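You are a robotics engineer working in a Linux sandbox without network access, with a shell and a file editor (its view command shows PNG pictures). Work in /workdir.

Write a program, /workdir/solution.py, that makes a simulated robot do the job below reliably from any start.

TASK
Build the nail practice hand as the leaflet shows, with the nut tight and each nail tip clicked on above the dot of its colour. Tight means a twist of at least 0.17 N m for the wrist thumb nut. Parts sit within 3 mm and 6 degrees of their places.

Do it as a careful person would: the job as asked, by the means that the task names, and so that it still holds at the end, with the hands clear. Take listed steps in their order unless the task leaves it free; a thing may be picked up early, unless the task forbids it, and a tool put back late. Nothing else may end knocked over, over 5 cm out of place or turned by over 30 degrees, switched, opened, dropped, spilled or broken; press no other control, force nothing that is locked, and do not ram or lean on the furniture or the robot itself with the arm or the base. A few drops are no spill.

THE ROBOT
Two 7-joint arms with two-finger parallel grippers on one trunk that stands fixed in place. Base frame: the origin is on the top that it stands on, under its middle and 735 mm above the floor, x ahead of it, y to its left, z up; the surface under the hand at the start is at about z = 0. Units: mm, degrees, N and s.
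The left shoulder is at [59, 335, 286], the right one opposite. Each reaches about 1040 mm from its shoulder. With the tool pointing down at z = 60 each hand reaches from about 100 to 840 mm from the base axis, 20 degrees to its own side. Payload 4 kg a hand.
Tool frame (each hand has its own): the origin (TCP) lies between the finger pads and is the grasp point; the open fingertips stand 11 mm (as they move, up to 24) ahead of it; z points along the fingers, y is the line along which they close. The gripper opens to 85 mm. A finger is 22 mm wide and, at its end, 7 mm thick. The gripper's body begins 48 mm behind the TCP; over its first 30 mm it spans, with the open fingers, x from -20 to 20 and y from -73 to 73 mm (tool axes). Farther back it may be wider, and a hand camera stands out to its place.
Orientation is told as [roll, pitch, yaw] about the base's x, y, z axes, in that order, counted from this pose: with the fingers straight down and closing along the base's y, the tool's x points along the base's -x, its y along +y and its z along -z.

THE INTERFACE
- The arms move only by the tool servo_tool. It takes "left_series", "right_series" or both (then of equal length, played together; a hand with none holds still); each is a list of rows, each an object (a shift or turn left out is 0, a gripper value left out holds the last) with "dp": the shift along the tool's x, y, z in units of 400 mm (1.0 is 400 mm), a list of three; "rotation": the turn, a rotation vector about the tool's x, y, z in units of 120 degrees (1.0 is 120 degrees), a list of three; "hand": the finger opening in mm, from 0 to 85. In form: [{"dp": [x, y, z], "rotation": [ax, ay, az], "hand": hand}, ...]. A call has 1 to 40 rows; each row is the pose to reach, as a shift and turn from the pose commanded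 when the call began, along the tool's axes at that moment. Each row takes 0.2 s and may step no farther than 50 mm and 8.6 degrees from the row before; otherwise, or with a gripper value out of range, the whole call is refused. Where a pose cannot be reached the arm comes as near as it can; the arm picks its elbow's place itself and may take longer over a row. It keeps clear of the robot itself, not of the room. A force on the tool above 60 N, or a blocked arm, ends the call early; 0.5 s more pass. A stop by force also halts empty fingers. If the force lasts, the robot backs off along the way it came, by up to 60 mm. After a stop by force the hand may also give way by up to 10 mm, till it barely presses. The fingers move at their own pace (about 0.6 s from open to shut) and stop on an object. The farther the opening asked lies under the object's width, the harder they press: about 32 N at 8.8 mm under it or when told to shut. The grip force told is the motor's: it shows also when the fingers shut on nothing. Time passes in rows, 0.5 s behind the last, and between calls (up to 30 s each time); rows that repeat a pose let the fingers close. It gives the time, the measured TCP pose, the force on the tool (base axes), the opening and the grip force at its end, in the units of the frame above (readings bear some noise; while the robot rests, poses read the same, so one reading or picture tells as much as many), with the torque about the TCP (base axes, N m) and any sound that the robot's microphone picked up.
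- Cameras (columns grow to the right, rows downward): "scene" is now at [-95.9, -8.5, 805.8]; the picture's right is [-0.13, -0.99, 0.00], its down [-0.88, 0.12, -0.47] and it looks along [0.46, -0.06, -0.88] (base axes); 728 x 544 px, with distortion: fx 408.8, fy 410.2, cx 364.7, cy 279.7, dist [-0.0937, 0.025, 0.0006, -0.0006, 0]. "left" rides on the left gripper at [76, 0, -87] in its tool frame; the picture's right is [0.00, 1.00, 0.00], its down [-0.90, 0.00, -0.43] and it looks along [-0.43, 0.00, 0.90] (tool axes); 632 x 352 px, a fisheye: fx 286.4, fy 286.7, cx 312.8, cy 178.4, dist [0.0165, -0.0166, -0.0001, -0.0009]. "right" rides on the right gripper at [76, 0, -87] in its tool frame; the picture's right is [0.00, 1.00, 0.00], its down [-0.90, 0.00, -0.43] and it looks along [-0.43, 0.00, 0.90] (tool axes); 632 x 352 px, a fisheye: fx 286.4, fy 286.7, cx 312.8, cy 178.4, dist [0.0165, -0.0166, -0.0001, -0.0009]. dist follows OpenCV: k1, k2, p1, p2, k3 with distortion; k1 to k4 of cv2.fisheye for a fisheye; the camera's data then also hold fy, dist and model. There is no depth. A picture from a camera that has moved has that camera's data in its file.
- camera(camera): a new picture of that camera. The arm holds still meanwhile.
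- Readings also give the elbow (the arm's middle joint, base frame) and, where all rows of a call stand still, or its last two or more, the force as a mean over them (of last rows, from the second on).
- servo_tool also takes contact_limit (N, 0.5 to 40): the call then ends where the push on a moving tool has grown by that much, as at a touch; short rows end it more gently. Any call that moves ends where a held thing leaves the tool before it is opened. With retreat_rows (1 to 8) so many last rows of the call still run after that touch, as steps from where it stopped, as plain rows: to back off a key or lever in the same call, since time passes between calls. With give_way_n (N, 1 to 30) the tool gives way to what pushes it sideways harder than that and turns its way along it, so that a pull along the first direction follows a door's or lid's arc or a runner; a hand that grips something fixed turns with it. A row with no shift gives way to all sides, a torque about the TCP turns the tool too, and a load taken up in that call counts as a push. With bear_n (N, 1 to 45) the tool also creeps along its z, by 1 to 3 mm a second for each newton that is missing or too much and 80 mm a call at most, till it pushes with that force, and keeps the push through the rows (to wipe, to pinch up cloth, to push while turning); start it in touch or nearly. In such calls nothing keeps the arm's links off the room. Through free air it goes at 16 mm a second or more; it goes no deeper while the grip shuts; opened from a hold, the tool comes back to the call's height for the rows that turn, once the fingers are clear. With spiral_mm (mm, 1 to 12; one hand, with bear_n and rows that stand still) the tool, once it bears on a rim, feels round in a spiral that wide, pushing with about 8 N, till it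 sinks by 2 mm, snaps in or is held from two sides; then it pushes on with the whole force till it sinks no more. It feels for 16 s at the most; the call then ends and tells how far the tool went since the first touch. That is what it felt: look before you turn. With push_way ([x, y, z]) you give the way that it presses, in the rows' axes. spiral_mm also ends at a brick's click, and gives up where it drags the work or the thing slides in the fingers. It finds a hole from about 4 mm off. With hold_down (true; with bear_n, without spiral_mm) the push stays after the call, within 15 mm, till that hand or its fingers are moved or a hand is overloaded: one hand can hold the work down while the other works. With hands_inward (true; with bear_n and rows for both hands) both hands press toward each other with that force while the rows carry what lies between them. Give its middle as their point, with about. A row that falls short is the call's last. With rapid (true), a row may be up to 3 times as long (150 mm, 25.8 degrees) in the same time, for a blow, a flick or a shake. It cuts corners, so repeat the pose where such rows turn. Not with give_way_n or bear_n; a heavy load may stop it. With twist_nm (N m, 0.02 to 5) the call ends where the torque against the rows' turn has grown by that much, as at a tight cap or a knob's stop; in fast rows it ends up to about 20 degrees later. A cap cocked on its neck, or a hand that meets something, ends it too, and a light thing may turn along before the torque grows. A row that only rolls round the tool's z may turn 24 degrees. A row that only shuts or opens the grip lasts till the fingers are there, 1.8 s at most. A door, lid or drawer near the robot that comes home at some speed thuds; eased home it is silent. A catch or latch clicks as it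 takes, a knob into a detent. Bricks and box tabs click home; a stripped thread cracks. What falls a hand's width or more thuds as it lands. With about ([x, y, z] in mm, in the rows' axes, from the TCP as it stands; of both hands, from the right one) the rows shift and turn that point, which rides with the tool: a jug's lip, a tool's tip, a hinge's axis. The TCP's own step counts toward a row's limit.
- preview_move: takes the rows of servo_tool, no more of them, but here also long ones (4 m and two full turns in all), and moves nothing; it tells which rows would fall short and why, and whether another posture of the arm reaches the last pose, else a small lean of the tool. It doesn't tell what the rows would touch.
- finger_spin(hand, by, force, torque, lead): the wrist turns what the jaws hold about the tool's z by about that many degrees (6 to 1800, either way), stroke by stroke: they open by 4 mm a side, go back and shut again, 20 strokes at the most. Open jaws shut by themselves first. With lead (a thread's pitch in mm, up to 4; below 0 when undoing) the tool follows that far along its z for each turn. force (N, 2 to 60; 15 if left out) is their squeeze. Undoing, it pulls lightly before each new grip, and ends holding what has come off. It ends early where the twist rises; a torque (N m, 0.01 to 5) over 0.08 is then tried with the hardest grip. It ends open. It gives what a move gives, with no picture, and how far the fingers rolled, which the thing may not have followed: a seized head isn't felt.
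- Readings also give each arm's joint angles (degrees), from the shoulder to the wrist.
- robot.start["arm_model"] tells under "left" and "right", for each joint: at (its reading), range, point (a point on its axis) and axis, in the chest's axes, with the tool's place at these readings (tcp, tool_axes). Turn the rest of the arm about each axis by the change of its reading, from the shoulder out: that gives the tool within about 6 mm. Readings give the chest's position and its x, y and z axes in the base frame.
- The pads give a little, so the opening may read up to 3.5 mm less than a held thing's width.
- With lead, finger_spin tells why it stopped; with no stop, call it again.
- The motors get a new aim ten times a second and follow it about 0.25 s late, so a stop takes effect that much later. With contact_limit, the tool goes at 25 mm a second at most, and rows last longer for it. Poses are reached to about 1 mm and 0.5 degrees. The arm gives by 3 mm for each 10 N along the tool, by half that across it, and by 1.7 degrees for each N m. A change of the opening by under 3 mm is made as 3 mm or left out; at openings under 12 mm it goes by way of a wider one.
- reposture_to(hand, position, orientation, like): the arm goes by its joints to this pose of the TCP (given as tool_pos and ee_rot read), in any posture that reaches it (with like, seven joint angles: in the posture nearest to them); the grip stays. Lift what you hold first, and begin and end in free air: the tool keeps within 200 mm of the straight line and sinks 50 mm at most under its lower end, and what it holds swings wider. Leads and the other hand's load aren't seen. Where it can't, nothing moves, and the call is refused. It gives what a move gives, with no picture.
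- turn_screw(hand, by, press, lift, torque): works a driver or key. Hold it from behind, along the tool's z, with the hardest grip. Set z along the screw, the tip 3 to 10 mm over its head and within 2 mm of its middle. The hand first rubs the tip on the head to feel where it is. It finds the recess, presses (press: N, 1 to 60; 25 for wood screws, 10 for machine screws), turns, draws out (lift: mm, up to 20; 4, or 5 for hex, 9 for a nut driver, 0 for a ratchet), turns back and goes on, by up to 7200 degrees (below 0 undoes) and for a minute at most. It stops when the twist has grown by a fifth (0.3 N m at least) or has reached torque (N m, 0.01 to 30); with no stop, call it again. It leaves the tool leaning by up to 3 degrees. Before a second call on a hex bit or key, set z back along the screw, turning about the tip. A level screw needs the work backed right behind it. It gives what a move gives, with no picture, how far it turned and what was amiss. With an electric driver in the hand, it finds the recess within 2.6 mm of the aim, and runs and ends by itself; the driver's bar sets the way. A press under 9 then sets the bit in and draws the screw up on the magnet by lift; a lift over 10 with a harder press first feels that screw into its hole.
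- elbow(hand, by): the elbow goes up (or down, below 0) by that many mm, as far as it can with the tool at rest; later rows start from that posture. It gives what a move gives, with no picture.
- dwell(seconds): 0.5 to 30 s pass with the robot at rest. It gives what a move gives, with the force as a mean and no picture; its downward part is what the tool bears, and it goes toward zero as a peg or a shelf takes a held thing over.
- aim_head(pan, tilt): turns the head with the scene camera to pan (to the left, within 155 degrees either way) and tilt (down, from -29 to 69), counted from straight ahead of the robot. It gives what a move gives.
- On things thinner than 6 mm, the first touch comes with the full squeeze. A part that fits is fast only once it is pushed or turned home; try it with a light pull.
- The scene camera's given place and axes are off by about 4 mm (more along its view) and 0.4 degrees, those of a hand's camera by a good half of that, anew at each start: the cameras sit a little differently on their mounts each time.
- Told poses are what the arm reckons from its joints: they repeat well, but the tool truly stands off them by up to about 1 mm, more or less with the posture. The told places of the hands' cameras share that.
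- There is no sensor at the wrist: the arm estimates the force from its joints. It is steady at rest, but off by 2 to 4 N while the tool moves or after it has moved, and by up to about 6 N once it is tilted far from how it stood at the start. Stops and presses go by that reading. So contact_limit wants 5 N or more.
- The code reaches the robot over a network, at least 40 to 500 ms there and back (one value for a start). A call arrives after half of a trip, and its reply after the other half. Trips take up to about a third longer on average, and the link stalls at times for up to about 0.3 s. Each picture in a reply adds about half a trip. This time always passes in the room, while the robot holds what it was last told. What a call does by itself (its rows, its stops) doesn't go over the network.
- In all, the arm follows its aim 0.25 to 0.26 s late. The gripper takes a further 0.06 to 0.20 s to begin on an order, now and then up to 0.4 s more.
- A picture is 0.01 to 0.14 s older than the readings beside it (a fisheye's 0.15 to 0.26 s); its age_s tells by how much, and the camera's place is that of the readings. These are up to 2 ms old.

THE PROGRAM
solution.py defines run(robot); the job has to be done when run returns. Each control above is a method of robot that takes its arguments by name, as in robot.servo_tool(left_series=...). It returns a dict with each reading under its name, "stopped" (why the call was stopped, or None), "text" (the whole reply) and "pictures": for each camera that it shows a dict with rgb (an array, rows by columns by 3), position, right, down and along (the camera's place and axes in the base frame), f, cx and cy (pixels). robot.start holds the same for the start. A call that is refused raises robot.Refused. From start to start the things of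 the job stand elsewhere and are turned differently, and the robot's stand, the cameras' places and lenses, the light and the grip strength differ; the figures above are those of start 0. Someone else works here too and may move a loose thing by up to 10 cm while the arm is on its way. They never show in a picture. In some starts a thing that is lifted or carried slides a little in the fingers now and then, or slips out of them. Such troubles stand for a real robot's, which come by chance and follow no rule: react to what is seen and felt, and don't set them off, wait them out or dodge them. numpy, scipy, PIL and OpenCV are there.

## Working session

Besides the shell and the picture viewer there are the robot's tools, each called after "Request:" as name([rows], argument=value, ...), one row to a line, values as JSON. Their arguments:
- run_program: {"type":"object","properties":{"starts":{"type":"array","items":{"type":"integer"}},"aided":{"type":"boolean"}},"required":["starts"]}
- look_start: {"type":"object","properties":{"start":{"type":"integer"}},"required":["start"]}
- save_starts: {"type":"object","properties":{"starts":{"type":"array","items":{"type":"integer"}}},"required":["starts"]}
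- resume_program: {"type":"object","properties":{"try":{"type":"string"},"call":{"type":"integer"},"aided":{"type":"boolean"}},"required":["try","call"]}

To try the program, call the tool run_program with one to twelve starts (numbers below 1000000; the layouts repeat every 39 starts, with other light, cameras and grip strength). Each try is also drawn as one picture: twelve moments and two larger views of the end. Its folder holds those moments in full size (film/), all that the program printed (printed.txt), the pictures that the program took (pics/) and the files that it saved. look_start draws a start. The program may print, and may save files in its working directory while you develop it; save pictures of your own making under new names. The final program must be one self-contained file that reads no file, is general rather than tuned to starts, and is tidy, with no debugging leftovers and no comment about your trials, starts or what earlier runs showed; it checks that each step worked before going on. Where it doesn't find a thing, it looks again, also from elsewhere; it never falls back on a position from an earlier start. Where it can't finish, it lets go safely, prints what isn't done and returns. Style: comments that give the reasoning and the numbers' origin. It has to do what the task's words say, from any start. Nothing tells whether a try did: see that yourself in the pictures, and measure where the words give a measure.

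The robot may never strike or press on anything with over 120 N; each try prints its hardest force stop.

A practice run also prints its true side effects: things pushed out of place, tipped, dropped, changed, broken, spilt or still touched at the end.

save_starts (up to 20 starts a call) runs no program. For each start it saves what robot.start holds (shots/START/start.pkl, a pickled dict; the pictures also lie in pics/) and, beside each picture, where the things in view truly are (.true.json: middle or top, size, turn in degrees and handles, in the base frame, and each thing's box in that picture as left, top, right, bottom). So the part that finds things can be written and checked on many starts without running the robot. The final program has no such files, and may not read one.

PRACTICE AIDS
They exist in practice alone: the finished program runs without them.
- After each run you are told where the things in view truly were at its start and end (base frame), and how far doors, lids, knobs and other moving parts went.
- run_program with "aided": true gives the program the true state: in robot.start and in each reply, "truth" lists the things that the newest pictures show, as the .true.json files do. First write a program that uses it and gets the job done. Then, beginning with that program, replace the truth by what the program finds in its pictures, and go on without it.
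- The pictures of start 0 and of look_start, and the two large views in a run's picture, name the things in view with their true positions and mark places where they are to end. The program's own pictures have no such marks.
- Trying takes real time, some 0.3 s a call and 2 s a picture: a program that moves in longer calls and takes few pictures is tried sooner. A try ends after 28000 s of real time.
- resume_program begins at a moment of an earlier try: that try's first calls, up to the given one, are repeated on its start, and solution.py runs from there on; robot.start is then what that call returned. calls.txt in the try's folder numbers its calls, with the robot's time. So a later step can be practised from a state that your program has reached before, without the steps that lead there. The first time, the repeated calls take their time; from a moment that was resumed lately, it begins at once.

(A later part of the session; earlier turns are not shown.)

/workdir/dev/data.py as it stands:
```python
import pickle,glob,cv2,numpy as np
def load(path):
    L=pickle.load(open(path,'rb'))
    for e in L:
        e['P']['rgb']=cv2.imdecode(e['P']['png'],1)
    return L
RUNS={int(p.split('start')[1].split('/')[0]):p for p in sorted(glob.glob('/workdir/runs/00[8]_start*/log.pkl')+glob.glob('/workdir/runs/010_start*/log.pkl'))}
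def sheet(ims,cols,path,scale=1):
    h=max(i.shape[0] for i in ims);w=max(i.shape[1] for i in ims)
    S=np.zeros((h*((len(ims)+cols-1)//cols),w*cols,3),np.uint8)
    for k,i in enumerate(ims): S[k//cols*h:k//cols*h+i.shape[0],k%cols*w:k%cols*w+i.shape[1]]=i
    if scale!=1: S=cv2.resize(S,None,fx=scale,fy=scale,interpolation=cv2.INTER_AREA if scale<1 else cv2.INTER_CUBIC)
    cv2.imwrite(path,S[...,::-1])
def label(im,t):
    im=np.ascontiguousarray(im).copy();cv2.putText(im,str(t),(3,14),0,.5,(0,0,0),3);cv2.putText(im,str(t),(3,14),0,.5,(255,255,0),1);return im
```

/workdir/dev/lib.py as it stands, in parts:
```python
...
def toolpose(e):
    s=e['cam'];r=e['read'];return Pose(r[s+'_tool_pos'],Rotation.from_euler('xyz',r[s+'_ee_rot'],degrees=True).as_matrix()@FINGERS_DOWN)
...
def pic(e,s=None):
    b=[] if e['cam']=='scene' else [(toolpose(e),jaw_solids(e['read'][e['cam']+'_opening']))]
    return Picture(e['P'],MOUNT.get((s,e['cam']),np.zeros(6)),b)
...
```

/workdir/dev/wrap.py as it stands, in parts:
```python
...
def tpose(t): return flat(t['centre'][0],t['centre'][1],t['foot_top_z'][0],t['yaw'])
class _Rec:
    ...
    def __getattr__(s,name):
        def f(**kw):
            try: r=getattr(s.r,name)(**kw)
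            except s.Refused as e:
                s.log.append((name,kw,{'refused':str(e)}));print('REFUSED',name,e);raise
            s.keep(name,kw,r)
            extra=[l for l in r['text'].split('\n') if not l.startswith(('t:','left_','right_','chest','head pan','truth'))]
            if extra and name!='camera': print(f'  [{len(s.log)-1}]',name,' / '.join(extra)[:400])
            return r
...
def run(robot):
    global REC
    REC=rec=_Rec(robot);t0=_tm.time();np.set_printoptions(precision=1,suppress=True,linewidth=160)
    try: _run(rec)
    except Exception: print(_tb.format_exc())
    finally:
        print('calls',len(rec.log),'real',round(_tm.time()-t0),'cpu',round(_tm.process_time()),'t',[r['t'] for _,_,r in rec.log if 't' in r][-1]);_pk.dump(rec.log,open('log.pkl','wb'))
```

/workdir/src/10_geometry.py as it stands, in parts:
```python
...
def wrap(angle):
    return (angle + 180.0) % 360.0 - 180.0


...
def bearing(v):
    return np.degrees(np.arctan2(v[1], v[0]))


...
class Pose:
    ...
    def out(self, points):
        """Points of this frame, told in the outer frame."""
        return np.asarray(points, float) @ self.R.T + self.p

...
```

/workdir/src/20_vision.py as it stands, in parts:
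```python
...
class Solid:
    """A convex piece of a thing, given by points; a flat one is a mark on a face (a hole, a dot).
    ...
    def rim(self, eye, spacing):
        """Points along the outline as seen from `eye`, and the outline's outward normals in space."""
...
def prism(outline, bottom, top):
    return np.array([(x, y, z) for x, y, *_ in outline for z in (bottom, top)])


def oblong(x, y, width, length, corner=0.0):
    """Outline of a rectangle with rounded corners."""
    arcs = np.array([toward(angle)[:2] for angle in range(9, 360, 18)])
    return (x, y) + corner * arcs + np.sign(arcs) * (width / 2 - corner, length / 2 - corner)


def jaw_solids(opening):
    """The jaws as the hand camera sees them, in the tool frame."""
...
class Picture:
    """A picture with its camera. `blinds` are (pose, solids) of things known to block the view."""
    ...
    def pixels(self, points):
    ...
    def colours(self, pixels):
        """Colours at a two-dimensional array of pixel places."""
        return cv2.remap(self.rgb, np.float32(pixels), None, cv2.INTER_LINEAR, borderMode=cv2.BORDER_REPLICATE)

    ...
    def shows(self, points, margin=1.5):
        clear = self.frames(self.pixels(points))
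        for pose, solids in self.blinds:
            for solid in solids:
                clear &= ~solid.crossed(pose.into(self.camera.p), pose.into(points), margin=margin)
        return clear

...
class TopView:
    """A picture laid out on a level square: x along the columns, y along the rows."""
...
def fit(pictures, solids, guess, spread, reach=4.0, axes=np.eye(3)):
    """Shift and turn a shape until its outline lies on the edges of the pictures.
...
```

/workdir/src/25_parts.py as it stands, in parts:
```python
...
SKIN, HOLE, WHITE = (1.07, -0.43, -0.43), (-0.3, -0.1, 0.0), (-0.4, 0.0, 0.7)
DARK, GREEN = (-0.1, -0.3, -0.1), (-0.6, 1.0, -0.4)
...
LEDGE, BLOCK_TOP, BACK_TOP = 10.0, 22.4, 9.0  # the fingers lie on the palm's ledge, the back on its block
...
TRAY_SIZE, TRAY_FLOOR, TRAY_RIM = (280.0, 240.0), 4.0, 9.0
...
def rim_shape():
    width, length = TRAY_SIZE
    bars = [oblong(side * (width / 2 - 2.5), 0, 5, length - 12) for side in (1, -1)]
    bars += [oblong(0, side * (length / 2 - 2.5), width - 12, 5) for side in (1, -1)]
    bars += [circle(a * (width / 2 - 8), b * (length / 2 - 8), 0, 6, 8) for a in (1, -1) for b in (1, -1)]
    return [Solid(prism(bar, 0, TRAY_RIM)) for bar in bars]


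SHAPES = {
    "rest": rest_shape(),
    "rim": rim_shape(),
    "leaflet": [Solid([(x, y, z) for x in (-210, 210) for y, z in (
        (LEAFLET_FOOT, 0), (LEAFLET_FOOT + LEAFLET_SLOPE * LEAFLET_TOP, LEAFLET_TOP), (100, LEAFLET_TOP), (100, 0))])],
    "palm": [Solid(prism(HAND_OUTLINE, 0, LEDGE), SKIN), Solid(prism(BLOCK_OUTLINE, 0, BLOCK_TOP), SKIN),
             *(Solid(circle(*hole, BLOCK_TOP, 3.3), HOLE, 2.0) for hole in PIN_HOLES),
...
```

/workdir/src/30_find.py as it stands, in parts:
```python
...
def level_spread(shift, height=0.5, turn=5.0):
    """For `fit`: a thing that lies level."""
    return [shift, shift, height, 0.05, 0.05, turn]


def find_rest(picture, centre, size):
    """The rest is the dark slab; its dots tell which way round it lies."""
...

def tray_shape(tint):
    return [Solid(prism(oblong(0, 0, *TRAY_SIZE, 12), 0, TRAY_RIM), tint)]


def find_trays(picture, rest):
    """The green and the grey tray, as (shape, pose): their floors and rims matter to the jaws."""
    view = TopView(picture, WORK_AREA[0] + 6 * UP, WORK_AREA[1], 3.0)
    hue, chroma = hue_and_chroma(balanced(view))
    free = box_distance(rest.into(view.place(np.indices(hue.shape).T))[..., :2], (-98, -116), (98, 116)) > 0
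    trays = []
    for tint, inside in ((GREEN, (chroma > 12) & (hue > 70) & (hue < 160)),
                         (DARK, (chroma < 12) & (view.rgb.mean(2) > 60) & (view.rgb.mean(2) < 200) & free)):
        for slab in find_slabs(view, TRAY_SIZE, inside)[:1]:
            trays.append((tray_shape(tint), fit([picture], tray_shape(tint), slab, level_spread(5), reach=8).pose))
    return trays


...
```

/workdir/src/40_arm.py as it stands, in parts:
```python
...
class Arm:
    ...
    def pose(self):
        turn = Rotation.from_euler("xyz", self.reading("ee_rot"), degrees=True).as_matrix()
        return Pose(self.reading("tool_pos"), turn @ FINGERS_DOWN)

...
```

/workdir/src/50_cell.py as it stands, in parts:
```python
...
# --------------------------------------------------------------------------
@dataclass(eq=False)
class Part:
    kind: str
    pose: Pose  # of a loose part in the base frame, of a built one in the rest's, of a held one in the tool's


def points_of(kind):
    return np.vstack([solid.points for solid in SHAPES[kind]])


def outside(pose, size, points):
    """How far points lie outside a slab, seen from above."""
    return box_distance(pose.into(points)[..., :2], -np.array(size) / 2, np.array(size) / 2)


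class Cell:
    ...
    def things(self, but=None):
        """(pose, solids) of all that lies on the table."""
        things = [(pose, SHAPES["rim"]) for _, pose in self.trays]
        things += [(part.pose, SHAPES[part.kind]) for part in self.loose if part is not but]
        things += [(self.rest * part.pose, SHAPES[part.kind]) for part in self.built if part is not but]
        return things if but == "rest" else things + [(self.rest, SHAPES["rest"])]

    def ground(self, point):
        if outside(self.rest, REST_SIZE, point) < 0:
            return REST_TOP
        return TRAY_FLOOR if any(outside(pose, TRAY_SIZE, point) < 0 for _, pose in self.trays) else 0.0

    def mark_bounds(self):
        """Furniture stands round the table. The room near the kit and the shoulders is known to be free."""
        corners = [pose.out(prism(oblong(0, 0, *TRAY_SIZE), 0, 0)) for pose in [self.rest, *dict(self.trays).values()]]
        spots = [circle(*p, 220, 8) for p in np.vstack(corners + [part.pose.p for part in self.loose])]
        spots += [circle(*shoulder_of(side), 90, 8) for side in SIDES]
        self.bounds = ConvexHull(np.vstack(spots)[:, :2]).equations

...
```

```bash
cd /workdir && python3 - <<'E'
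p='/workdir/src/30_find.py';s=open(p).read()
s=s.replace('''def tray_shape(tint):
    return [Solid(prism(oblong(0, 0, *TRAY_SIZE, 12), 0, TRAY_RIM), tint)]


''','')
s=s.replace('''as (shape, pose): their''','''for their''')
s=s.replace('''    for tint, inside in ((GREEN, (chroma > 12) & (hue > 70) & (hue < 160)),
                         (DARK, (chroma''','''    for kind, inside in (("green tray", (chroma > 12) & (hue > 70) & (hue < 160)),
                         ("grey tray", (chroma''')
s=s.replace("trays.append((tray_shape(tint), fit([picture], tray_shape(tint), slab, level_spread(5), reach=8).pose))","trays.append(Part(kind, fit([picture], SHAPES[kind], slab, level_spread(5), reach=8).pose))")
open(p,'w').write(s)
p='/workdir/src/25_parts.py';s=open(p).read()
s=s.replace('''    "rim": rim_shape(),
''','''    "rim": rim_shape(),
    **{kind: [Solid(prism(oblong(0, 0, *TRAY_SIZE, 12), 0, TRAY_RIM), tint)]
       for kind, tint in (("green tray", GREEN), ("grey tray", DARK))},
''')
s=s.rstrip('\n')+'''


@dataclass(eq=False)
class Part:
    kind: str
    pose: Pose  # of a loose part in the base frame, of a built one in the rest's, of a held one in the tool's


def points_of(kind):
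    return np.vstack([solid.points for solid in SHAPES[kind]])
'''
open(p,'w').write(s)
p='/workdir/src/50_cell.py';s=open(p).read()
a=s.index('@dataclass(eq=False)');b=s.index('def outside')
s=s[:a]+s[b:]
s=s.replace('[(pose, SHAPES["rim"]) for _, pose in self.trays]','[(tray.pose, SHAPES["rim"]) for tray in self.trays]')
s=s.replace('any(outside(pose, TRAY_SIZE, point) < 0 for _, pose in self.trays)','any(outside(tray.pose, TRAY_SIZE, point) < 0 for tray in self.trays)')
s=s.replace('''        corners = [pose.out(prism(oblong(0, 0, *TRAY_SIZE), 0, 0)) for pose in [self.rest, *dict(self.trays).values()]]
''','''        slabs = [self.rest] + [tray.pose for tray in self.trays]
        corners = [pose.out(prism(oblong(0, 0, *TRAY_SIZE)[::5], 0, 0)) for pose in slabs]
''')
open(p,'w').write(s)
p='/workdir/dev/wrap.py';s=open(p).read()
s=s.replace("'head pan','truth')","'head pan','truth','left joints allow','right joints allow')")
open(p,'w').write(s)
E
cat >> dev/lib.py <<'E'
def loadlog(run):
    L=pickle.load(open(glob.glob(f'/workdir/runs/{run}*/log.pkl')[0],'rb'))
    for n,k,r in L:
        for P in (r.get('pictures') or {}).values(): P['rgb']=cv2.imdecode(P['png'],1)
    return L
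E
./build.sh src/[0-6]*.py dev/x1.py dev/wrap.py; cd dev; cat > _a.py <<'E'
from lib import *
L=loadlog('011_start5')
exec(open('x1.py').read())
class R:
    start=L[0][2];i=0
    def __getattr__(s,n):
        def f(**k):
            s.i+=1
            if s.i>=len(L): print(n,str(k)[:200]);raise SystemExit
            return L[s.i][2]
        return f
exec(open('wrap.py').read().split('class _Rec')[0])
class REC: truth=L[0][2]['truth']
run(R())
E
python3 _a.py
```

```text
1299 solution.py
servo_tool {'left_series': [{'dp': [np.float64(0.02914294298125043), np.float64(0.044239900690377566), np.float64(0.0471798811533813)], 'rotation': [np.float64(3.8229797891094784e-05), np.float64(0.0062010901351
```

Request:
run_program(starts=[5], aided=true)

```text
start 5: the program ran to its end; ended at 20 s after 6 calls; force stops 0; side effects: none; picture: runs/012_start5/film.png
truly, at the start (base frame, mm): practice hand rest middle [292.0, 207.0, 31.0], turned -84.0 degrees; palm piece middle [422.0, 454.0, 16.0], turned -86.0 degrees; practice thumb middle [394.0, -144.0, 12.0], turned -89.0 degrees; practice finger middle [393.0, 21.0, 12.0], turned 93.0 degrees; practice long finger middle [409.0, -95.0, 12.0], turned -89.0 degrees; practice finger middle [403.0, -193.0, 12.0], turned -89.0 degrees; practice little finger middle [395.0, -46.0, 12.0], turned -89.0 degrees; hand back piece middle [367.0, 599.0, 10.0], turned 75.0 degrees; red nail tip middle [175.0, -241.0, 4.0], turned 41.0 degrees; white nail tip middle [273.0, -186.0, 8.0], turned 13.0 degrees; pink nail tip middle [312.0, -7.0, 8.0], turned -144.0 degrees; purple nail tip middle [306.0, -96.0, 8.0], turned -89.0 degrees; teal nail tip middle [315.0, -164.0, 8.0], turned 172.0 degrees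; wrist thumb nut middle [247.0, 557.0, 7.0], turned 157.0 degrees; finger parts tray middle [376.0, -95.0, 5.0], turned -89.0 degrees; practice hand leaflet middle [647.0, 175.0, 133.0], turned -91.0 degrees
truly, at the end (base frame, mm): practice hand rest middle [207.0, 186.0, 31.0], turned -93.0 degrees; palm piece middle [422.0, 454.0, 16.0], turned -86.0 degrees; practice thumb middle [394.0, -144.0, 12.0], turned -89.0 degrees; practice finger middle [393.0, 21.0, 12.0], turned 93.0 degrees; practice long finger middle [409.0, -95.0, 12.0], turned -89.0 degrees; practice finger middle [403.0, -193.0, 12.0], turned -89.0 degrees; practice little finger middle [395.0, -46.0, 12.0], turned -89.0 degrees; hand back piece middle [367.0, 599.0, 10.0], turned 75.0 degrees; red nail tip middle [175.0, -241.0, 4.0], turned 41.0 degrees; white nail tip middle [273.0, -186.0, 8.0], turned 13.0 degrees; pink nail tip middle [312.0, -7.0, 8.0], turned -144.0 degrees; purple nail tip middle [306.0, -96.0, 8.0], turned -89.0 degrees; teal nail tip middle [315.0, -164.0, 8.0], turned 172.0 degrees; wrist thumb nut middle [247.0, 557.0, 7.0], turned 157.0 degrees; palm parts tray middle [386.0, 518.0, 5.0], turned -86.0 degrees; practice hand leaflet middle [647.0, 175.0, 133.0], turned -91.0 degrees
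Traceback (most recent call last):
  File "solution.py", line 1296, in run
    try: _run(rec)
         ~~~~^^^^^
  File "solution.py", line 1257, in run
    palm=do('palm',PALM_ON_REST,None,np.c_[PIN_HOLES,[0,0]],STUD_TOP-REST_TOP)
  File "solution.py", line 1256, in do
    pick(cell,part,holds[0]);mount(cell,part,holds[0],seat,base,np.array(focus,float).reshape(-1,3),clear);return part
    ~~~~^^^^^^^^^^^^^^^^^^^^
  File "solution.py", line 1185, in pick
    if not arm.calibrated: cell.calibrate(arm)
                           ~~~~~~~~~~~~~~^^^^^
  File "solution.py", line 1062, in calibrate
    views.append(self.check_rest([self.photo(arm)], slack=25))
                 ~~~~~~~~~~~~~~~^^^^^^^^^^^^^^^^^^^^^^^^^^^^^
  File "solution.py", line 1089, in check_rest
    raise Trouble("the rest is not to be seen where it was")
<run_path>.Trouble: the rest is not to be seen where it was

calls 7 real 21 cpu 4 t 19.1
```

```bash
cd /workdir/dev; ls ../runs/012_start5/pics; cat > _a.py <<'E'
from lib import *
L=loadlog('012_start5')
P=L[-1][2]['pictures']['left'];r=L[-2][2]
tool=toolpose({'cam':'left','read':r})
p=Picture(P,blinds=[(tool,jaw_solids(85))])
im=P['rgb'].copy()
for S in jaw_solids(r['left_opening']):
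    h=cv2.convexHull(np.int32(p.pixels(tool.out(S.points))));cv2.polylines(im,[h],True,(255,0,0))
v=TopView(p,(292,207,10),560,3.0)
f=find_rest(p,np.array([292,207,0.]),560);print(f.pose.p,f.pose.yaw,f.match,f.seen)
sheet([im,cv2.resize(np.uint8(v.rgb*v.shown[...,None]),(352,352))],2,'/workdir/tmp/a.png')
E
python3 _a.py
```

```text
000_left.json
000_left.png
000_right.json
000_right.png
000_scene.json
000_scene.png
004_scene.json
004_scene.png
008_left.json
008_left.png
[ 2.23094985e+02  1.66718863e+02 -1.94529375e-02] -3.3206335883776887 0.3346858001285766 0.46206896551724136
```

View /workdir/tmp/a.png

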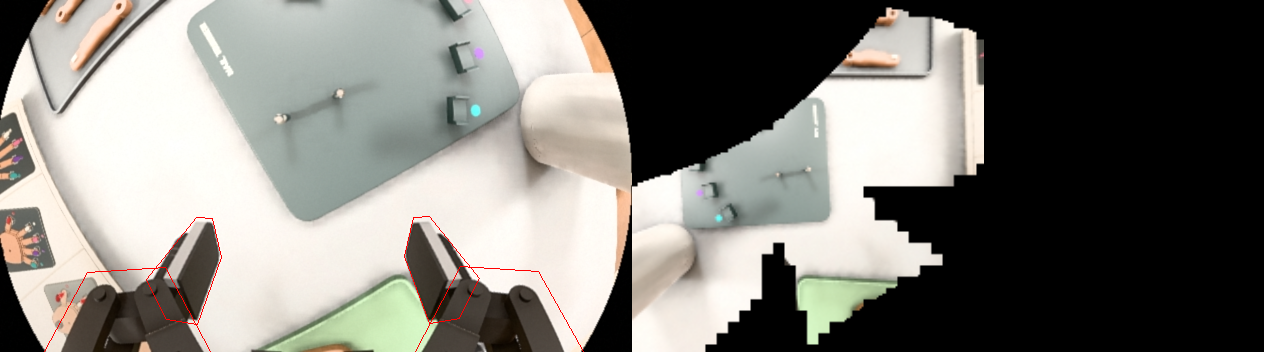

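Request:
run_program(starts=[10], aided=true)

```text
start 10: the program ran to its end; ended at 453 s after 315 calls; force stops 0; side effects: none; picture: runs/013_start10/film.png
truly, at the start (base frame, mm): practice hand rest middle [277.0, 203.0, 31.0], turned -91.0 degrees; palm piece middle [366.0, 438.0, 16.0], turned -88.0 degrees; practice thumb middle [352.0, -134.0, 12.0], turned -90.0 degrees; practice finger middle [456.0, 205.0, 8.0], turned 31.0 degrees; practice long finger middle [368.0, -85.0, 12.0], turned -90.0 degrees; practice finger middle [361.0, -183.0, 12.0], turned -90.0 degrees; practice little finger middle [354.0, -36.0, 12.0], turned -90.0 degrees; hand back piece middle [361.0, 568.0, 10.0], turned -88.0 degrees; red nail tip middle [241.0, -112.0, 8.0], turned -43.0 degrees; white nail tip middle [274.0, -68.0, 8.0], turned -54.0 degrees; pink nail tip middle [236.0, 15.0, 8.0], turned 157.0 degrees; purple nail tip middle [267.0, -258.0, 4.0], turned -58.0 degrees; teal nail tip middle [198.0, -223.0, 4.0], turned 40.0 degrees; wrist thumb nut middle [150.0, 364.0, 7.0], turned 120.0 degrees; practice hand leaflet middle [618.0, 205.0, 133.0], turned -91.0 degrees; finger parts tray middle [335.0, -85.0, 5.0], turned -90.0 degrees
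truly, at the end (base frame, mm): practice hand rest middle [276.0, 201.0, 31.0], turned -90.0 degrees; palm piece middle [323.0, 212.0, 26.0], turned -90.0 degrees; practice thumb middle [308.0, 152.0, 34.0], turned -36.0 degrees; practice finger middle [244.0, 174.0, 34.0], turned -71.0 degrees; practice long finger middle [232.0, 203.0, 34.0], turned -84.0 degrees; practice finger middle [242.0, 235.0, 34.0], turned -100.0 degrees; practice little finger middle [259.0, 263.0, 34.0], turned -117.0 degrees; hand back piece middle [344.0, 564.0, 10.0], turned -91.0 degrees; red nail tip middle [241.0, -112.0, 8.0], turned -43.0 degrees; white nail tip middle [210.0, 162.0, 42.0], turned -72.0 degrees; pink nail tip middle [236.0, 15.0, 8.0], turned 157.0 degrees; purple nail tip middle [209.0, 273.0, 18.0], turned -23.0 degrees; teal nail tip middle [233.0, 276.0, 41.0], turned -119.0 degrees; wrist thumb nut middle [150.0, 364.0, 7.0], turned 120.0 degrees; palm parts tray middle [331.0, 504.0, 5.0], turned -88.0 degrees
; the commanded pose now lies on the row's line, as far along as the tool got
 down: stopped in row 1 (right hand): the force on the tool changed by as much as was asked; the commanded pose now lies on the row's line, as far along as the tool got [ 0.   0.7  6.  -0.   0.3 -0.2] [-0.1 -1.   1.5] [ 0.1 -0.1  0.1]
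   ([203.0, 245.0, 43.0], -100.0, 1, [39.0, 47.0])
  [276] servo_tool the right tool went since the first touch: [8.6, 1.5, 0.1]
 spiral: [ 8.5  2.2  6.   0.4  0.3 -0.1] [-0.7  1.9  6.6]
   ([212.0, 246.0, 43.0], -101.0, 1, [39.0, 47.0])
 left at ([209.0, 274.0, 18.0], -23.0, 180, [14.0, 22.0]) wanted [203.8 243.6  33.2] yaw -99.8 tilt 0.0
elbow left [ 49.5  63.8 -57.1  78.4  75.7  59.1 108. ]
  -> [ 63.9  52.4 -22.9  79.   43.7  39.9 123.1]
pick teal tip left (np.float64(130.0), np.float64(-20.0)) [ 198.3 -222.7   -0.5] yaw 40.3 tilt 0.0 match 0.92 scatter 0.38 ([198.0, -223.0, 4.0], 40.0, 0, [0.0, 8.0])
None off [-0.5 -1.2  3.4 -0.  -0.   0. ]
grip 13.7 34.8 [-1.1  0.6  3.5]
 moved by grip [ 0.2 -0.8 -0.   0.   0.   1.9] 0.80 0.63
None
 in hand [-0.3  0.2 -0. ] [-0.   1.8 -0.4] 0.90 0.66 13.7 [ 199.4 -222.2   38. ] yaw 41.9 tilt 1.8 ([199.0, -223.0, 42.0], 40.0, 0, [38.0, 46.0])
 in hand [-0.7  0.7 -0.1] [-0.1  1.4 -0.2] 0.91 0.74 13.7 [231.9 277.2  69.3] yaw -116.6 tilt 1.4 ([232.0, 279.0, 74.0], -119.0, 0, [70.0, 78.0])
 rest [276.  200.6  -0.6] yaw -90.5 tilt 0.0 0.86 0.36 ([276.0, 202.0, 31.0], -90.0, 0, [0.0, 62.0])
 base little finger [-1.   1.   0.7  0.   0.  -0.7] 0.84 0.51
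 above: off [-0.2 -0.1 -0.  -0.   0.1  0.3] [0.9 0.1 0. ]
  [308] servo_tool heard: snap / stopped in row 1 (left hand): the force on the tool changed by as much as was asked; the commanded pose now lies on the row's line, as far along as the tool got
 down: stopped in row 1 (left hand): the force on the tool changed by as much as was asked; the commanded pose now lies on the row's line, as far along as the tool got [ 0.8 -0.   3.9 -0.1  0.  -0.2] [ 0.9 -0.9 -0.1] [0.1 0.  0.1]
   ([233.0, 279.0, 41.0], -120.0, 0, [37.0, 45.0])
  [310] servo_tool the left tool went since the first touch: [-0.3, -3.0, 0.4] / stopped in row 3 (left hand): it sank and bears again, or is held from two sides; the commanded pose is now the measured one
 spiral: [ 0.5 -2.9  3.4  1.4 -0.7 -0.5] [0.  0.5 1.6]
   ([232.0, 276.0, 41.0], -119.0, 2, [36.0, 45.0])
 left at ([233.0, 276.0, 41.0], -119.0, 0, [37.0, 45.0]) wanted [230.8 278.   33.1] yaw -117.2 tilt 0.0
calls 316 real 772 cpu 13 t 453.0
```

```bash
cd /workdir; sed -e 's/; the commanded pose now lies on the row.s line, as far along as the tool got//; s/the force on the tool changed by as much as was asked/TOUCH/; s/np.float64//g; s/; the commanded pose is now the measured one//' runs/013_start10/printed.txt | grep -v "servo_tool stopped in row . (.* hand): TOUCH$" | cut -c1-210 | head -135
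```

```text
mount left [ 2.8  0.2 -0.9 -0.3  0.1 -0.1  2.4 -2.5  0.1  0.2 -0.1  0.6 -0.2  0.2 -0.5 -0.   0.  -0.3 -0.  -0.   0.3]
pick palm left ((2.0), (0.0)) [365.5 437.8   5. ] yaw -87.8 tilt 0.0 match 0.80 scatter 0.46 ([366.0, 438.0, 16.0], -88.0, 0, [4.0, 28.0])
None off [-0.3 -0.2  0.2 -0.   0.1 -0.2]
grip 75.2 34.4 [-1.2  0.2  1.4]
 moved by grip [ 0.5 -1.8  0.   0.  -0.   0.8] 0.66 0.92
None
 in hand [-0.5 -0.1  0. ] [-0.1  0.5  0.1] 0.71 0.93 75.2 [366.4 436.1  45.5] yaw -86.9 tilt 0.5 ([366.0, 437.0, 56.0], -87.0, 0, [44.0, 68.0])
 in hand [-0.5 -0.1  0.3] [-0.2  0.5 -0. ] 0.72 0.93 75.2 [323.6 213.7  70.1] yaw -90.9 tilt 0.5 ([324.0, 215.0, 80.0], -91.0, 0, [68.0, 93.0])
 rest [276.8 201.9  -0.4] yaw -90.9 tilt 0.0 0.89 0.55 ([277.0, 203.0, 31.0], -91.0, 0, [0.0, 62.0])
 above: off [-0.6 -0.  -0.1 -0.2 -0.   0. ] [ 0.4 -0.1 -0.8]
 down: stopped in row 6 (left hand): TOUCH [-0.1 -0.1  1.4 -0.1 -0.   0.1] [-0.1  1.2 -0.4] [-0.1 -0.1  0.1]
   ([324.0, 214.0, 26.0], -91.0, 0, [14.0, 38.0])
 left at ([324.0, 214.0, 26.0], -91.0, 0, [14.0, 38.0]) wanted [323.3 213.1  13.6] yaw -90.9 tilt 0.0
mount right [ 0.9 -0.5  1.1  0.1  0.1 -0.1 -0.6  1.3  0.1 -0.1 -0.3  0.1 -0.   0.2  0.  -0.1  0.1  0.1  0.1 -0.1 -0.1]
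pick little finger right ((0.0), (0.0)) [353.9 -35.8   4.5] yaw -89.8 tilt 0.0 match 0.87 scatter 0.47 ([354.0, -36.0, 12.0], -90.0, 0, [4.0, 20.0])
None off [ 0.1 -0.4  0.2  0.1  0.1 -0.3]
grip 15.1 34.7 [ 0.3 -1.   1.8]
 moved by grip [-0.4 -0.1  0.   0.   0.   0.2] 0.89 0.75
None
 in hand [-0.6  0.   0.2] [-0.2 -0.1  0. ] 0.88 0.75 15.1 [353.7 -35.7  45. ] yaw -89.7 tilt 0.2 ([354.0, -36.0, 52.0], -90.0, 0, [44.0, 60.0])
 in hand [0.1 0.1 0.1] [ 0.2 -0.   0. ] 0.82 0.75 15.1 [258.7 266.4  69.7] yaw -116.8 tilt 0.5 ([260.0, 266.0, 77.0], -117.0, 0, [69.0, 85.0])
 rest [277.5 203.4   0.1] yaw -90.6 tilt 0.0 0.89 0.56 ([277.0, 203.0, 31.0], -91.0, 0, [0.0, 62.0])
 base palm [ 0.2 -0.   1.   0.   0.   0.1] 0.82 0.54
 above: off [-0.8  0.4  0.2  0.  -0.2 -0.2] [1.7 0.4 0.9]
 down: None [-0.   0.7  1.6  0.1 -0.3  0.2] [ 1.2 -1.4  7.8] [-0.1  0.3  0. ]
   ([260.0, 267.0, 34.0], -117.0, 0, [26.0, 42.0])
 left at ([260.0, 267.0, 34.0], -117.0, 0, [26.0, 42.0]) wanted [259.3 266.6  25. ] yaw -116.6 tilt 0.0
pick finger right ((121.0), (0.0)) [456.6 204.2   1.1] yaw 31.2 tilt 0.0 match 0.85 scatter 0.40 ([456.0, 205.0, 8.0], 31.0, 0, [0.0, 16.0])
None off [ 0.3  0.6 -0.8  0.2  0.   0.1]
grip 17.6 35.1 [ 1.4 -1.4  2. ]
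 moved by grip [ 0.6  0.4 -0.   0.   0.  -0.2] 0.86 0.77
None
 in hand [1.1 0.3 0. ] [ 0.1 -2.1  0.2] 0.65 0.77 17.6 [457.3 203.2  41.5] yaw 31.3 tilt 2.2 ([456.0, 204.0, 48.0], 31.0, 0, [40.0, 56.0])
 in hand [-0.9 -0.1  0. ] [-0.   0.7  0.1] 0.83 0.77 17.6 [245.5 175.6  69.9] yaw -69.9 tilt 0.8 ([246.0, 176.0, 77.0], -70.0, 0, [68.0, 85.0])
 rest [277.1 203.8   0.2] yaw -90.6 tilt 0.0 0.92 0.55 ([277.0, 203.0, 31.0], -91.0, 0, [0.0, 62.0])
 base palm [ 0.2  0.1  0.5 -0.   0.  -0.5] 0.86 0.37
 above: off [-0.3 -0.1 -0.3  0.   0.2  0.1] [ 1.3 -0.5  2.2]
 down: stopped in row 2 (right hand): TOUCH [-0.4 -0.1  2.6  0.1  0.1  0. ] [ 0.7 -0.1  3. ] [0.1 0.1 0.1]
   ([245.0, 177.0, 34.0], -70.0, 0, [26.0, 42.0])
  [105] servo_tool the right tool went since the first touch: [-0.3, -3.1, 0.1] / stopped in row 3 (right hand): it sank and bears again, or is held from two sides
 spiral: [-0.5 -2.9  2.8  1.4 -0.1  0.4] [ 0.8 -0.2  2.3]
   ([244.0, 174.0, 34.0], -70.0, 1, [26.0, 43.0])
 left at ([244.0, 175.0, 34.0], -70.0, 0, [26.0, 42.0]) wanted [243.9 176.6  24.7] yaw -70.2 tilt 0.0
pick thumb left ((0.0), (-20.0)) [ 350.9 -135.2    5.1] yaw -90.6 tilt 0.0 match 0.87 scatter 0.42 ([352.0, -134.0, 12.0], -90.0, 0, [4.0, 20.0])
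None off [ 0.5 -0.3 -0.2 -0.  -0.1 -0. ]
grip 21.6 34.7 [-0.6 -0.5  1.2]
 moved by grip [-0.5 -1.8  0.  -0.   0.   0.2] 0.80 0.88
None
 in hand [-0.3  0.1  0.1] [ 0.1 -0.2  0.1] 0.81 0.87 21.6 [ 350.6 -136.7   45.6] yaw -90.2 tilt 0.4 ([352.0, -135.0, 52.0], -91.0, 0, [44.0, 60.0])
 in hand [-0.4 -0.6  0.2] [ 0.2  0.1 -0.1] 0.79 0.87 21.6 [307.2 154.7  69.9] yaw -34.8 tilt 0.2 ([307.0, 156.0, 77.0], -35.0, 0, [68.0, 85.0])
 rest [276.5 202.2   0.2] yaw -90.7 tilt 0.0 0.85 0.54 ([276.0, 203.0, 31.0], -91.0, 0, [0.0, 62.0])
 base palm [ 0.1 -0.8  0.6  0.   0.   0.7] 0.77 0.57
 above: off [-0.6 -0.2 -0.4  0.2  0.1  0.2] [ 0.2 -0.7 -0.5]
 down: stopped in row 2 (left hand): TOUCH [-0.3  0.4  2.7  0.2  0.1  0.2] [0.8 0.3 1.6] [-0.1  0.1  0.1]
   ([307.0, 153.0, 34.0], -34.0, 0, [26.0, 42.0])
  [135] servo_tool the left tool went since the first touch: [-1.6, 2.0, 0.1] / stopped in row 3 (left hand): it sank and bears again, or is held from two sides
 spiral: [-1.5  1.6  2.7 -0.5 -0.8 -0.1] [ 0.5 -1.2 -0.7]
   ([306.0, 154.0, 34.0], -34.0, 1, [26.0, 43.0])
 left at ([306.0, 154.0, 34.0], -34.0, 0, [26.0, 42.0]) wanted [307.7 150.9  24.8] yaw -34.2 tilt 0.0
pick finger right ((0.0), (0.0)) [ 360.8 -182.9    4.9] yaw -89.7 tilt 0.0 match 0.91 scatter 0.36 ([361.0, -183.0, 12.0], -90.0, 0, [4.0, 20.0])
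None off [ 0.6  0.3  0.2  0.  -0.  -0.1]
grip 17.6 34.8 [ 0.  -0.7  1.5]
 moved by grip [-0.2 -0.1  0.  -0.   0.   0.1] 0.88 0.76
None
 in hand [-0.5 -0.3  0.1] [-0.  -0.1 -0. ] 0.92 0.77 17.6 [ 360.6 -183.    45.1] yaw -89.5 tilt 0.1 ([361.0, -183.0, 52.0], -90.0, 0, [44.0, 60.0])
 in hand [-0.  -0.4  0.1] [-0.3  0.4 -0.1] 0.71 0.76 17.6 [241.8 236.8  69.8] yaw -100.0 tilt 0.6 ([242.0, 237.0, 77.0], -100.0, 0, [69.0, 85.0])
 rest [276.9 204.1  -0.1] yaw -90.5 tilt 0.0 0.83 0.44 ([276.0, 204.0, 31.0], -91.0, 0, [0.0, 62.0])
 base palm [-0.2  0.8  0.5  0.   0.  -0.9] 0.76 0.33
 above: off [ 0.6  0.1 -0.3  0.2 -0.  -0. ] [0.8 0.2 0.2]
 down: stopped in row 2 (right hand): TOUCH [-0.2 -0.6  4.8  0.2 -0.  -0. ] [0.4 1.  0.2] [-0.1 -0.   0.1]
   ([243.0, 240.0, 36.0], -101.0, 2, [27.0, 46.0])
  [165] servo_tool the right tool went since the first touch: [0.2, -2.1, -1.2]
 spiral: [ 0.2 -2.6  2.2 -1.2 -0.2  0.1] [-0.2 -5.7  9.9]
   ([243.0, 238.0, 34.0], -101.0, 1, [26.0, 43.0])
 left at ([243.0, 237.0, 34.0], -101.0, 0, [26.0, 42.0]) wanted [241.8 240.4  24.4] yaw -100.6 tilt 0.0
pick long finger right ((0.0), (0.0)) [368.  -84.9   4.9] yaw -89.8 tilt 0.0 match 0.84 scatter 0.48 ([368.0, -85.0, 12.0], -90.0, 0, [4.0, 20.0])
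None off [ 0.1  0.2  0.1  0.1 -0.2 -0.1]
grip 17.6 35.0 [-0.1 -1.4  2. ]
 moved by grip [-0.3  0.2  0.   0.   0.   0.2] 0.94 0.77
None
 in hand [-0.3  0.1  0. ] [-0.1  0.2 -0. ] 0.94 0.77 17.6 [368.1 -84.4  45.8] yaw -89.6 tilt 0.2 ([368.0, -85.0, 53.0], -90.0, 0, [45.0, 61.0])
 in hand [-0.4 -0.   0.1] [-0.1  0.4  0. ] 0.74 0.77 17.6 [231.1 205.8  69.7] yaw -84.9 tilt 0.5 ([231.0, 206.0, 77.0], -85.0, 0, [69.0, 85.0])
 rest [277.1 203.1  -0.2] yaw -90.4 tilt 0.0 0.87 0.43 ([276.0, 203.0, 31.0], -91.0, 0, [0.0, 62.0])
 base palm [ 0.6  0.3  0.4 -0.   0.   0.1] 0.83 0.21
 above: off [ 0.3  0.1 -0.3  0.3  0.1 -0. ] [ 0.7 -0.7  0.6]
 down: stopped in row 2 (right hand): TOUCH [ 0.2  0.4  3.   0.3  0.1 -0. ] [ 0.9 -1.5  1.7] [0.2 0.1 0.2]
   ([233.0, 206.0, 34.0], -85.0, 0, [26.0, 42.0])
  [192] servo_tool the right tool went since the first touch: [-0.6, -3.6, 0.6] / stopped in row 3 (right hand): it sank and bears again, or is held from two sides
 spiral: [-0.3 -2.6  3.4  1.5 -0.4  0.2] [ 0.4 -0.7  1.6]
   ([232.0, 203.0, 35.0], -85.0, 1, [26.0, 44.0])
 left at ([232.0, 203.0, 34.0], -85.0, 0, [26.0, 42.0]) wanted [231.8 205.   24.2] yaw -84.4 tilt 0.0
pick back left ((7.999999999999972), (0.0)) [361.3 567.4   5.5] yaw -87.9 tilt 0.0 match 0.90 scatter 0.40 ([361.0, 568.0, 10.0], -88.0, 0, [4.0, 16.0])
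None off [ 0.1 -0.4 -0.7 -0.   0.1 -0.2]
grip 58.0 2.3 [1.5 1.2 2.8]
 moved by grip [ 0.   0.1 -0.   0.  -0.  -0.4] 0.02 0.44
None
 in hand [-1.4  0.1 -0. ] [-0.  -0.4 -0.3] 0.11 0.43 57.2 [361.1 568.   44. ] yaw -88.6 tilt 0.5 ([344.0, 564.0, 10.0], -91.0, 0, [4.0, 16.0])
 in hand [-0.9 -1.1 -0. ] [0.3 5.4 0.6] 0.18 0.52 57.2 [324.6 216.1  70.6] yaw -89.6 tilt 5.5 ([344.0, 564.0, 10.0], -91.0, 0, [4.0, 16.0])
 rest [279.9 200.7  -0.4] yaw -90.3 tilt 0.0 0.75 0.33 ([276.0, 202.0, 31.0], -90.0, 0, [0.0, 62.0])
 above: off [ 0.  -0.4  0.1 -0.1 -0.1  0.1] [-1.2  0.6  0.5]
 down: stopped in row 4 (left hand): TOUCH [-0.1  0.2  3.4  0.3 -0.1  0.2] [-1.5  0.4  0.8] [ 0.1 -0.1 -0. ]
   ([344.0, 564.0, 10.0], -91.0, 0, [4.0, 16.0])
  [222] servo_tool the left tool went since the first touch: [4.8, 1.4, -0.4]
 spiral: [4.7 1.2 3.1 0.5 0.4 0.6] [-2.7  0.7  7.7]
   ([344.0, 564.0, 10.0], -91.0, 0, [4.0, 16.0])
 left at ([344.0, 564.0, 10.0], -91.0, 0, [4.0, 16.0]) wanted [326.3 212.4  35.9] yaw -90.3 tilt 0.0
NO HOLD nut
NO HOLD red tip
pick white tip right ((36.0), (0.0)) [274.1 -67.    4.6] yaw -54.0 tilt 0.0 match 0.88 scatter 0.43 ([274.0, -68.0, 8.0], -54.0, 0, [4.0, 12.0])
None off [-0.2 -0.8  0.3  0.1 -0.2  0.1]
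grip 14.0 35.2 [ 0.2 -0.4  1.9]
 moved by grip [ 0.9 -0.5  0.  -0.   0.   1.7] 0.68 0.50
None
 in hand [-1.  -0.4 -0. ] [ 0.  -0.3  0. ] 0.35 0.51 14.0 [275.3 -66.4  44.3] yaw -52.3 tilt 0.3 ([274.0, -68.0, 48.0], -54.0, 0, [44.0, 52.0])
 in hand [-2.   0.5 -0. ] [ 0.  -0.1 -0.1] 0.42 0.53 14.0 [215.8 160.4  69.9] yaw -69.5 tilt 0.1 ([213.0, 160.0, 73.0], -71.0, 0, [69.0, 77.0])
 rest [276.2 202.5   0.1] yaw -90.2 tilt 0.0 0.84 0.52 ([276.0, 202.0, 31.0], -90.0, 0, [0.0, 62.0])
 base finger [ 1.4 -0.2  0.3 -0.   0.  -0.3] 0.78 0.52
 above: off [ 0.9 -0.   0.   0.  -0.  -0.3] [1.1 0.  1.5]
 down: stopped in row 2 (right hand): TOUCH [ 0.8  1.   4.9  0.  -0.  -0.3] [ 0.7 -1.2  2.8] [0.1 0.2 0.1]
   ([211.0, 162.0, 42.0], -72.0, 0, [38.0, 46.0])
  [252] servo_tool the right tool went since the first touch: [0.3, 2.1, -0.4]
 spiral: [ 0.8  2.2  4.3 -0.   0.1 -1.1] [-1.4 -4.3  8.5]
   ([210.0, 164.0, 41.0], -73.0, 1, [37.0, 45.0])
 left at ([211.0, 163.0, 42.0], -72.0, 0, [38.0, 46.0]) wanted [210.9 161.5  33.4] yaw -69.6 tilt 0.0
NO HOLD pink tip
pick purple tip right ((31.99999999999997), (-10.0)) [ 267.9 -257.5   -0.2] yaw -58.3 tilt 0.0 match 0.98 scatter 0.21 ([267.0, -258.0, 4.0], -58.0, 0, [0.0, 8.0])
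None off [-0.  -0.   0.8 -0.1  0.2  0.2]
grip 14.0 34.8 [ 1.5 -0.4  3.5]
 moved by grip [ 0.2 -0.6 -0.   0.  -0.   0.3] 0.98 0.50
None
 in hand [ 0.  -0.3 -0. ] [0.  0.2 0.2] 0.97 0.50 14.0 [ 268.1 -257.6   39.5] yaw -57.8 tilt 0.2 ([267.0, -258.0, 44.0], -58.0, 0, [40.0, 48.0])
 in hand [ 0.2 -0.7 -0. ] [0.1 0.6 0. ] 0.97 0.53 14.0 [205.4 243.3  69.7] yaw -99.4 tilt 0.7 ([205.0, 243.0, 74.0], -100.0, 0, [70.0, 78.0])
 rest [276.5 202.5  -0.6] yaw -90.2 tilt 0.0 0.77 0.40 ([276.0, 202.0, 31.0], -90.0, 0, [0.0, 62.0])
 base finger [-1.8  1.1  0.8  0.   0.  -0.5] 0.75 0.61
 above: off [ 0.2  0.2 -0.3 -0.   0.3 -0.2] [-0.4 -0.7  0.3]
```

View /workdir/runs/013_start10/film.png

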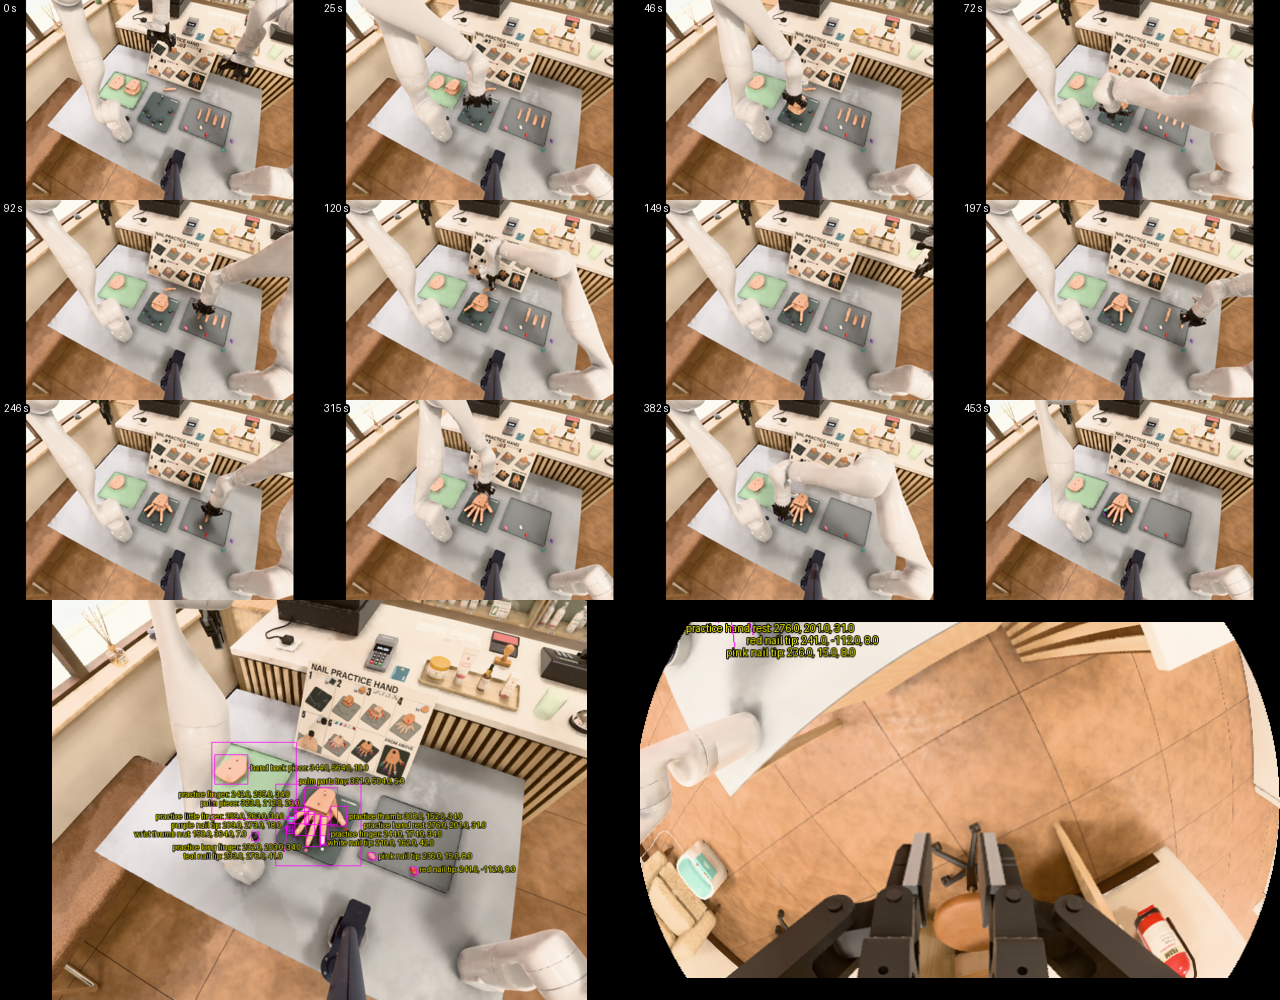

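```bash
cd /workdir
cd dev; cat > _a.py <<'E'
from lib import *
import matplotlib; matplotlib.use('Agg')
E
python3 _a.py 2>&1 | tail -1; cat > _a.py <<'E'
from lib import *
pts=[]
for s in RUNS:
    for e in load(RUNS[s]):
        if e['tag']=='hand back piece':
            p=pic(e,s);T=tpose(e['world'][e['tag']])
            if np.linalg.norm((p.camera.p-T.p)[:2])>45: continue
            f=fit([p],SHAPES['back'],T,level_spread(3,1.0),reach=4)
            if f.match<.7: continue
            # dense radial edge search at top-face height
            for a in np.arange(0,360,1.5):
                r=np.arange(30,75,.2);P=f.pose.out(np.c_[r*np.cos(np.radians(a)),r*np.sin(np.radians(a)),0*r+BACK_TOP])
                c=p.colours(p.pixels(P)[None])[0]@np.array(SKIN);d=-ndimage.gaussian_filter1d(c,3,order=1);k=d.argmax()
                if d[k]>2 and p.shows(P[k:k+1],4)[0]: pts.append((a,r[k]))
pts=np.array(pts);A=np.unique(pts[:,0]);R=np.array([np.median(pts[pts[:,0]==a,1]) for a in A])
O=np.c_[R*np.cos(np.radians(A)),R*np.sin(np.radians(A))];np.save('../tmp/backoutline.npy',O)
t=np.roll(O,-2,0)-np.roll(O,2,0);N=np.degrees(np.arctan2(-t[:,0],t[:,1]))%360
for o,n,a in list(zip(O,N,A))[::3]:
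    if a<200 or a>340: print(o.round(1),round(n),end=' | ')
best=[]
for i in range(len(O)):
    for j in range(i):
        d=O[i]-O[j];L=np.linalg.norm(d)
        if 20<L<86: best.append((max(abs(wrap(N[i]-bearing(d))),abs(wrap(N[j]-bearing(-d)))),L,i,j))
print()
for Lm in (70,74,78,80,82,84):
    b=min(x for x in best if x[1]<Lm);print(Lm,np.round(b[:2],1),O[b[2]].round(1),O[b[3]].round(1),round(bearing(O[b[3]]-O[b[2]]),1))
E
python3 _a.py; grep -n "" ../runs/013_start10/calls.txt | sed -n 196,214p | tr '\n' ';'
```

```text
ModuleNotFoundError: No module named 'matplotlib'
[50.  0.] 4 | [49.6  3.9] 11 | [49.   7.8] 13 | [47.6 11.4] 22 | [46. 15.] 27 | [44.3 18.4] 27 | [42.6 21.7] 29 | [40.8 25. ] 29 | [38.8 28.2] 31 | [36.8 31.4] 32 | [34.8 34.8] 32 | [32.7 38.3] 31 | [30.4 41.9] 32 | [28.1 45.9] 35 | [25.2 49.4] 39 | [21.9 52.9] 49 | [18.  55.4] 60 | [13.9 57.9] 68 | [ 9.3 58.9] 78 | [ 4.7 59.6] 85 | [ 0.  59.6] 170 | [-2.4 30.7] 171 | [-4.8 30.2] 18 | [-14.3  59.5] 22 | [-18.9  58.3] 104 | [-23.3  56.4] 124 | [-27.1  53.3] 131 | [-30.3  49.5] 148 | [-32.7  45. ] 154 | [-34.6  40.5] 162 | [-36.1  36.1] 163 | [-37.4  32. ] 161 | [-38.7  28.1] 162 | [-39.9  24.5] 162 | [-41.   20.9] 162 | [-42.1  17.5] 162 | [-43.  14.] 162 | [-44.   10.6] 166 | [-44.8   7.1] 166 | [-45.7   3.6] 166 | [-46.4   0. ] 168 | [-46.9  -3.7] 171 | [-47.2  -7.5] 173 | [-47.6 -11.4] 176 | [-47.9 -15.6] 175 | [ 47.7 -15.5] 346 | [ 48.6 -11.7] 346 | [49.4 -7.8] 349 | [50.  -3.9] 353 | 
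70 [18.9 33. ] [-37.8  30.6] [-4.8 30.2] -0.6
74 [18.9 33. ] [-37.8  30.6] [-4.8 30.2] -0.6
78 [18.9 33. ] [-37.8  30.6] [-4.8 30.2] -0.6
80 [18.9 33. ] [-37.8  30.6] [-4.8 30.2] -0.6
82 [18.9 33. ] [-37.8  30.6] [-4.8 30.2] -0.6
84 [18.9 33. ] [-37.8  30.6] [-4.8 30.2] -0.6
196:196 267.7 s camera;197:197 272.5 s servo_tool;198:198 275.1 s servo_tool;199:199 278.2 s servo_tool;200:200 279.0 s servo_tool;201:201 279.9 s servo_tool;202:202 280.0 s camera;203:203 281.4 s servo_tool;204:204 282.3 s servo_tool;205:205 282.4 s camera;206:206 283.2 s servo_tool;207:207 284.5 s servo_tool;208:208 286.1 s servo_tool;209:209 286.1 s camera;210:210 287.1 s servo_tool;211:211 287.2 s camera;212:212 290.8 s servo_tool;213:213 291.8 s servo_tool;214:214 291.8 s camera;
```

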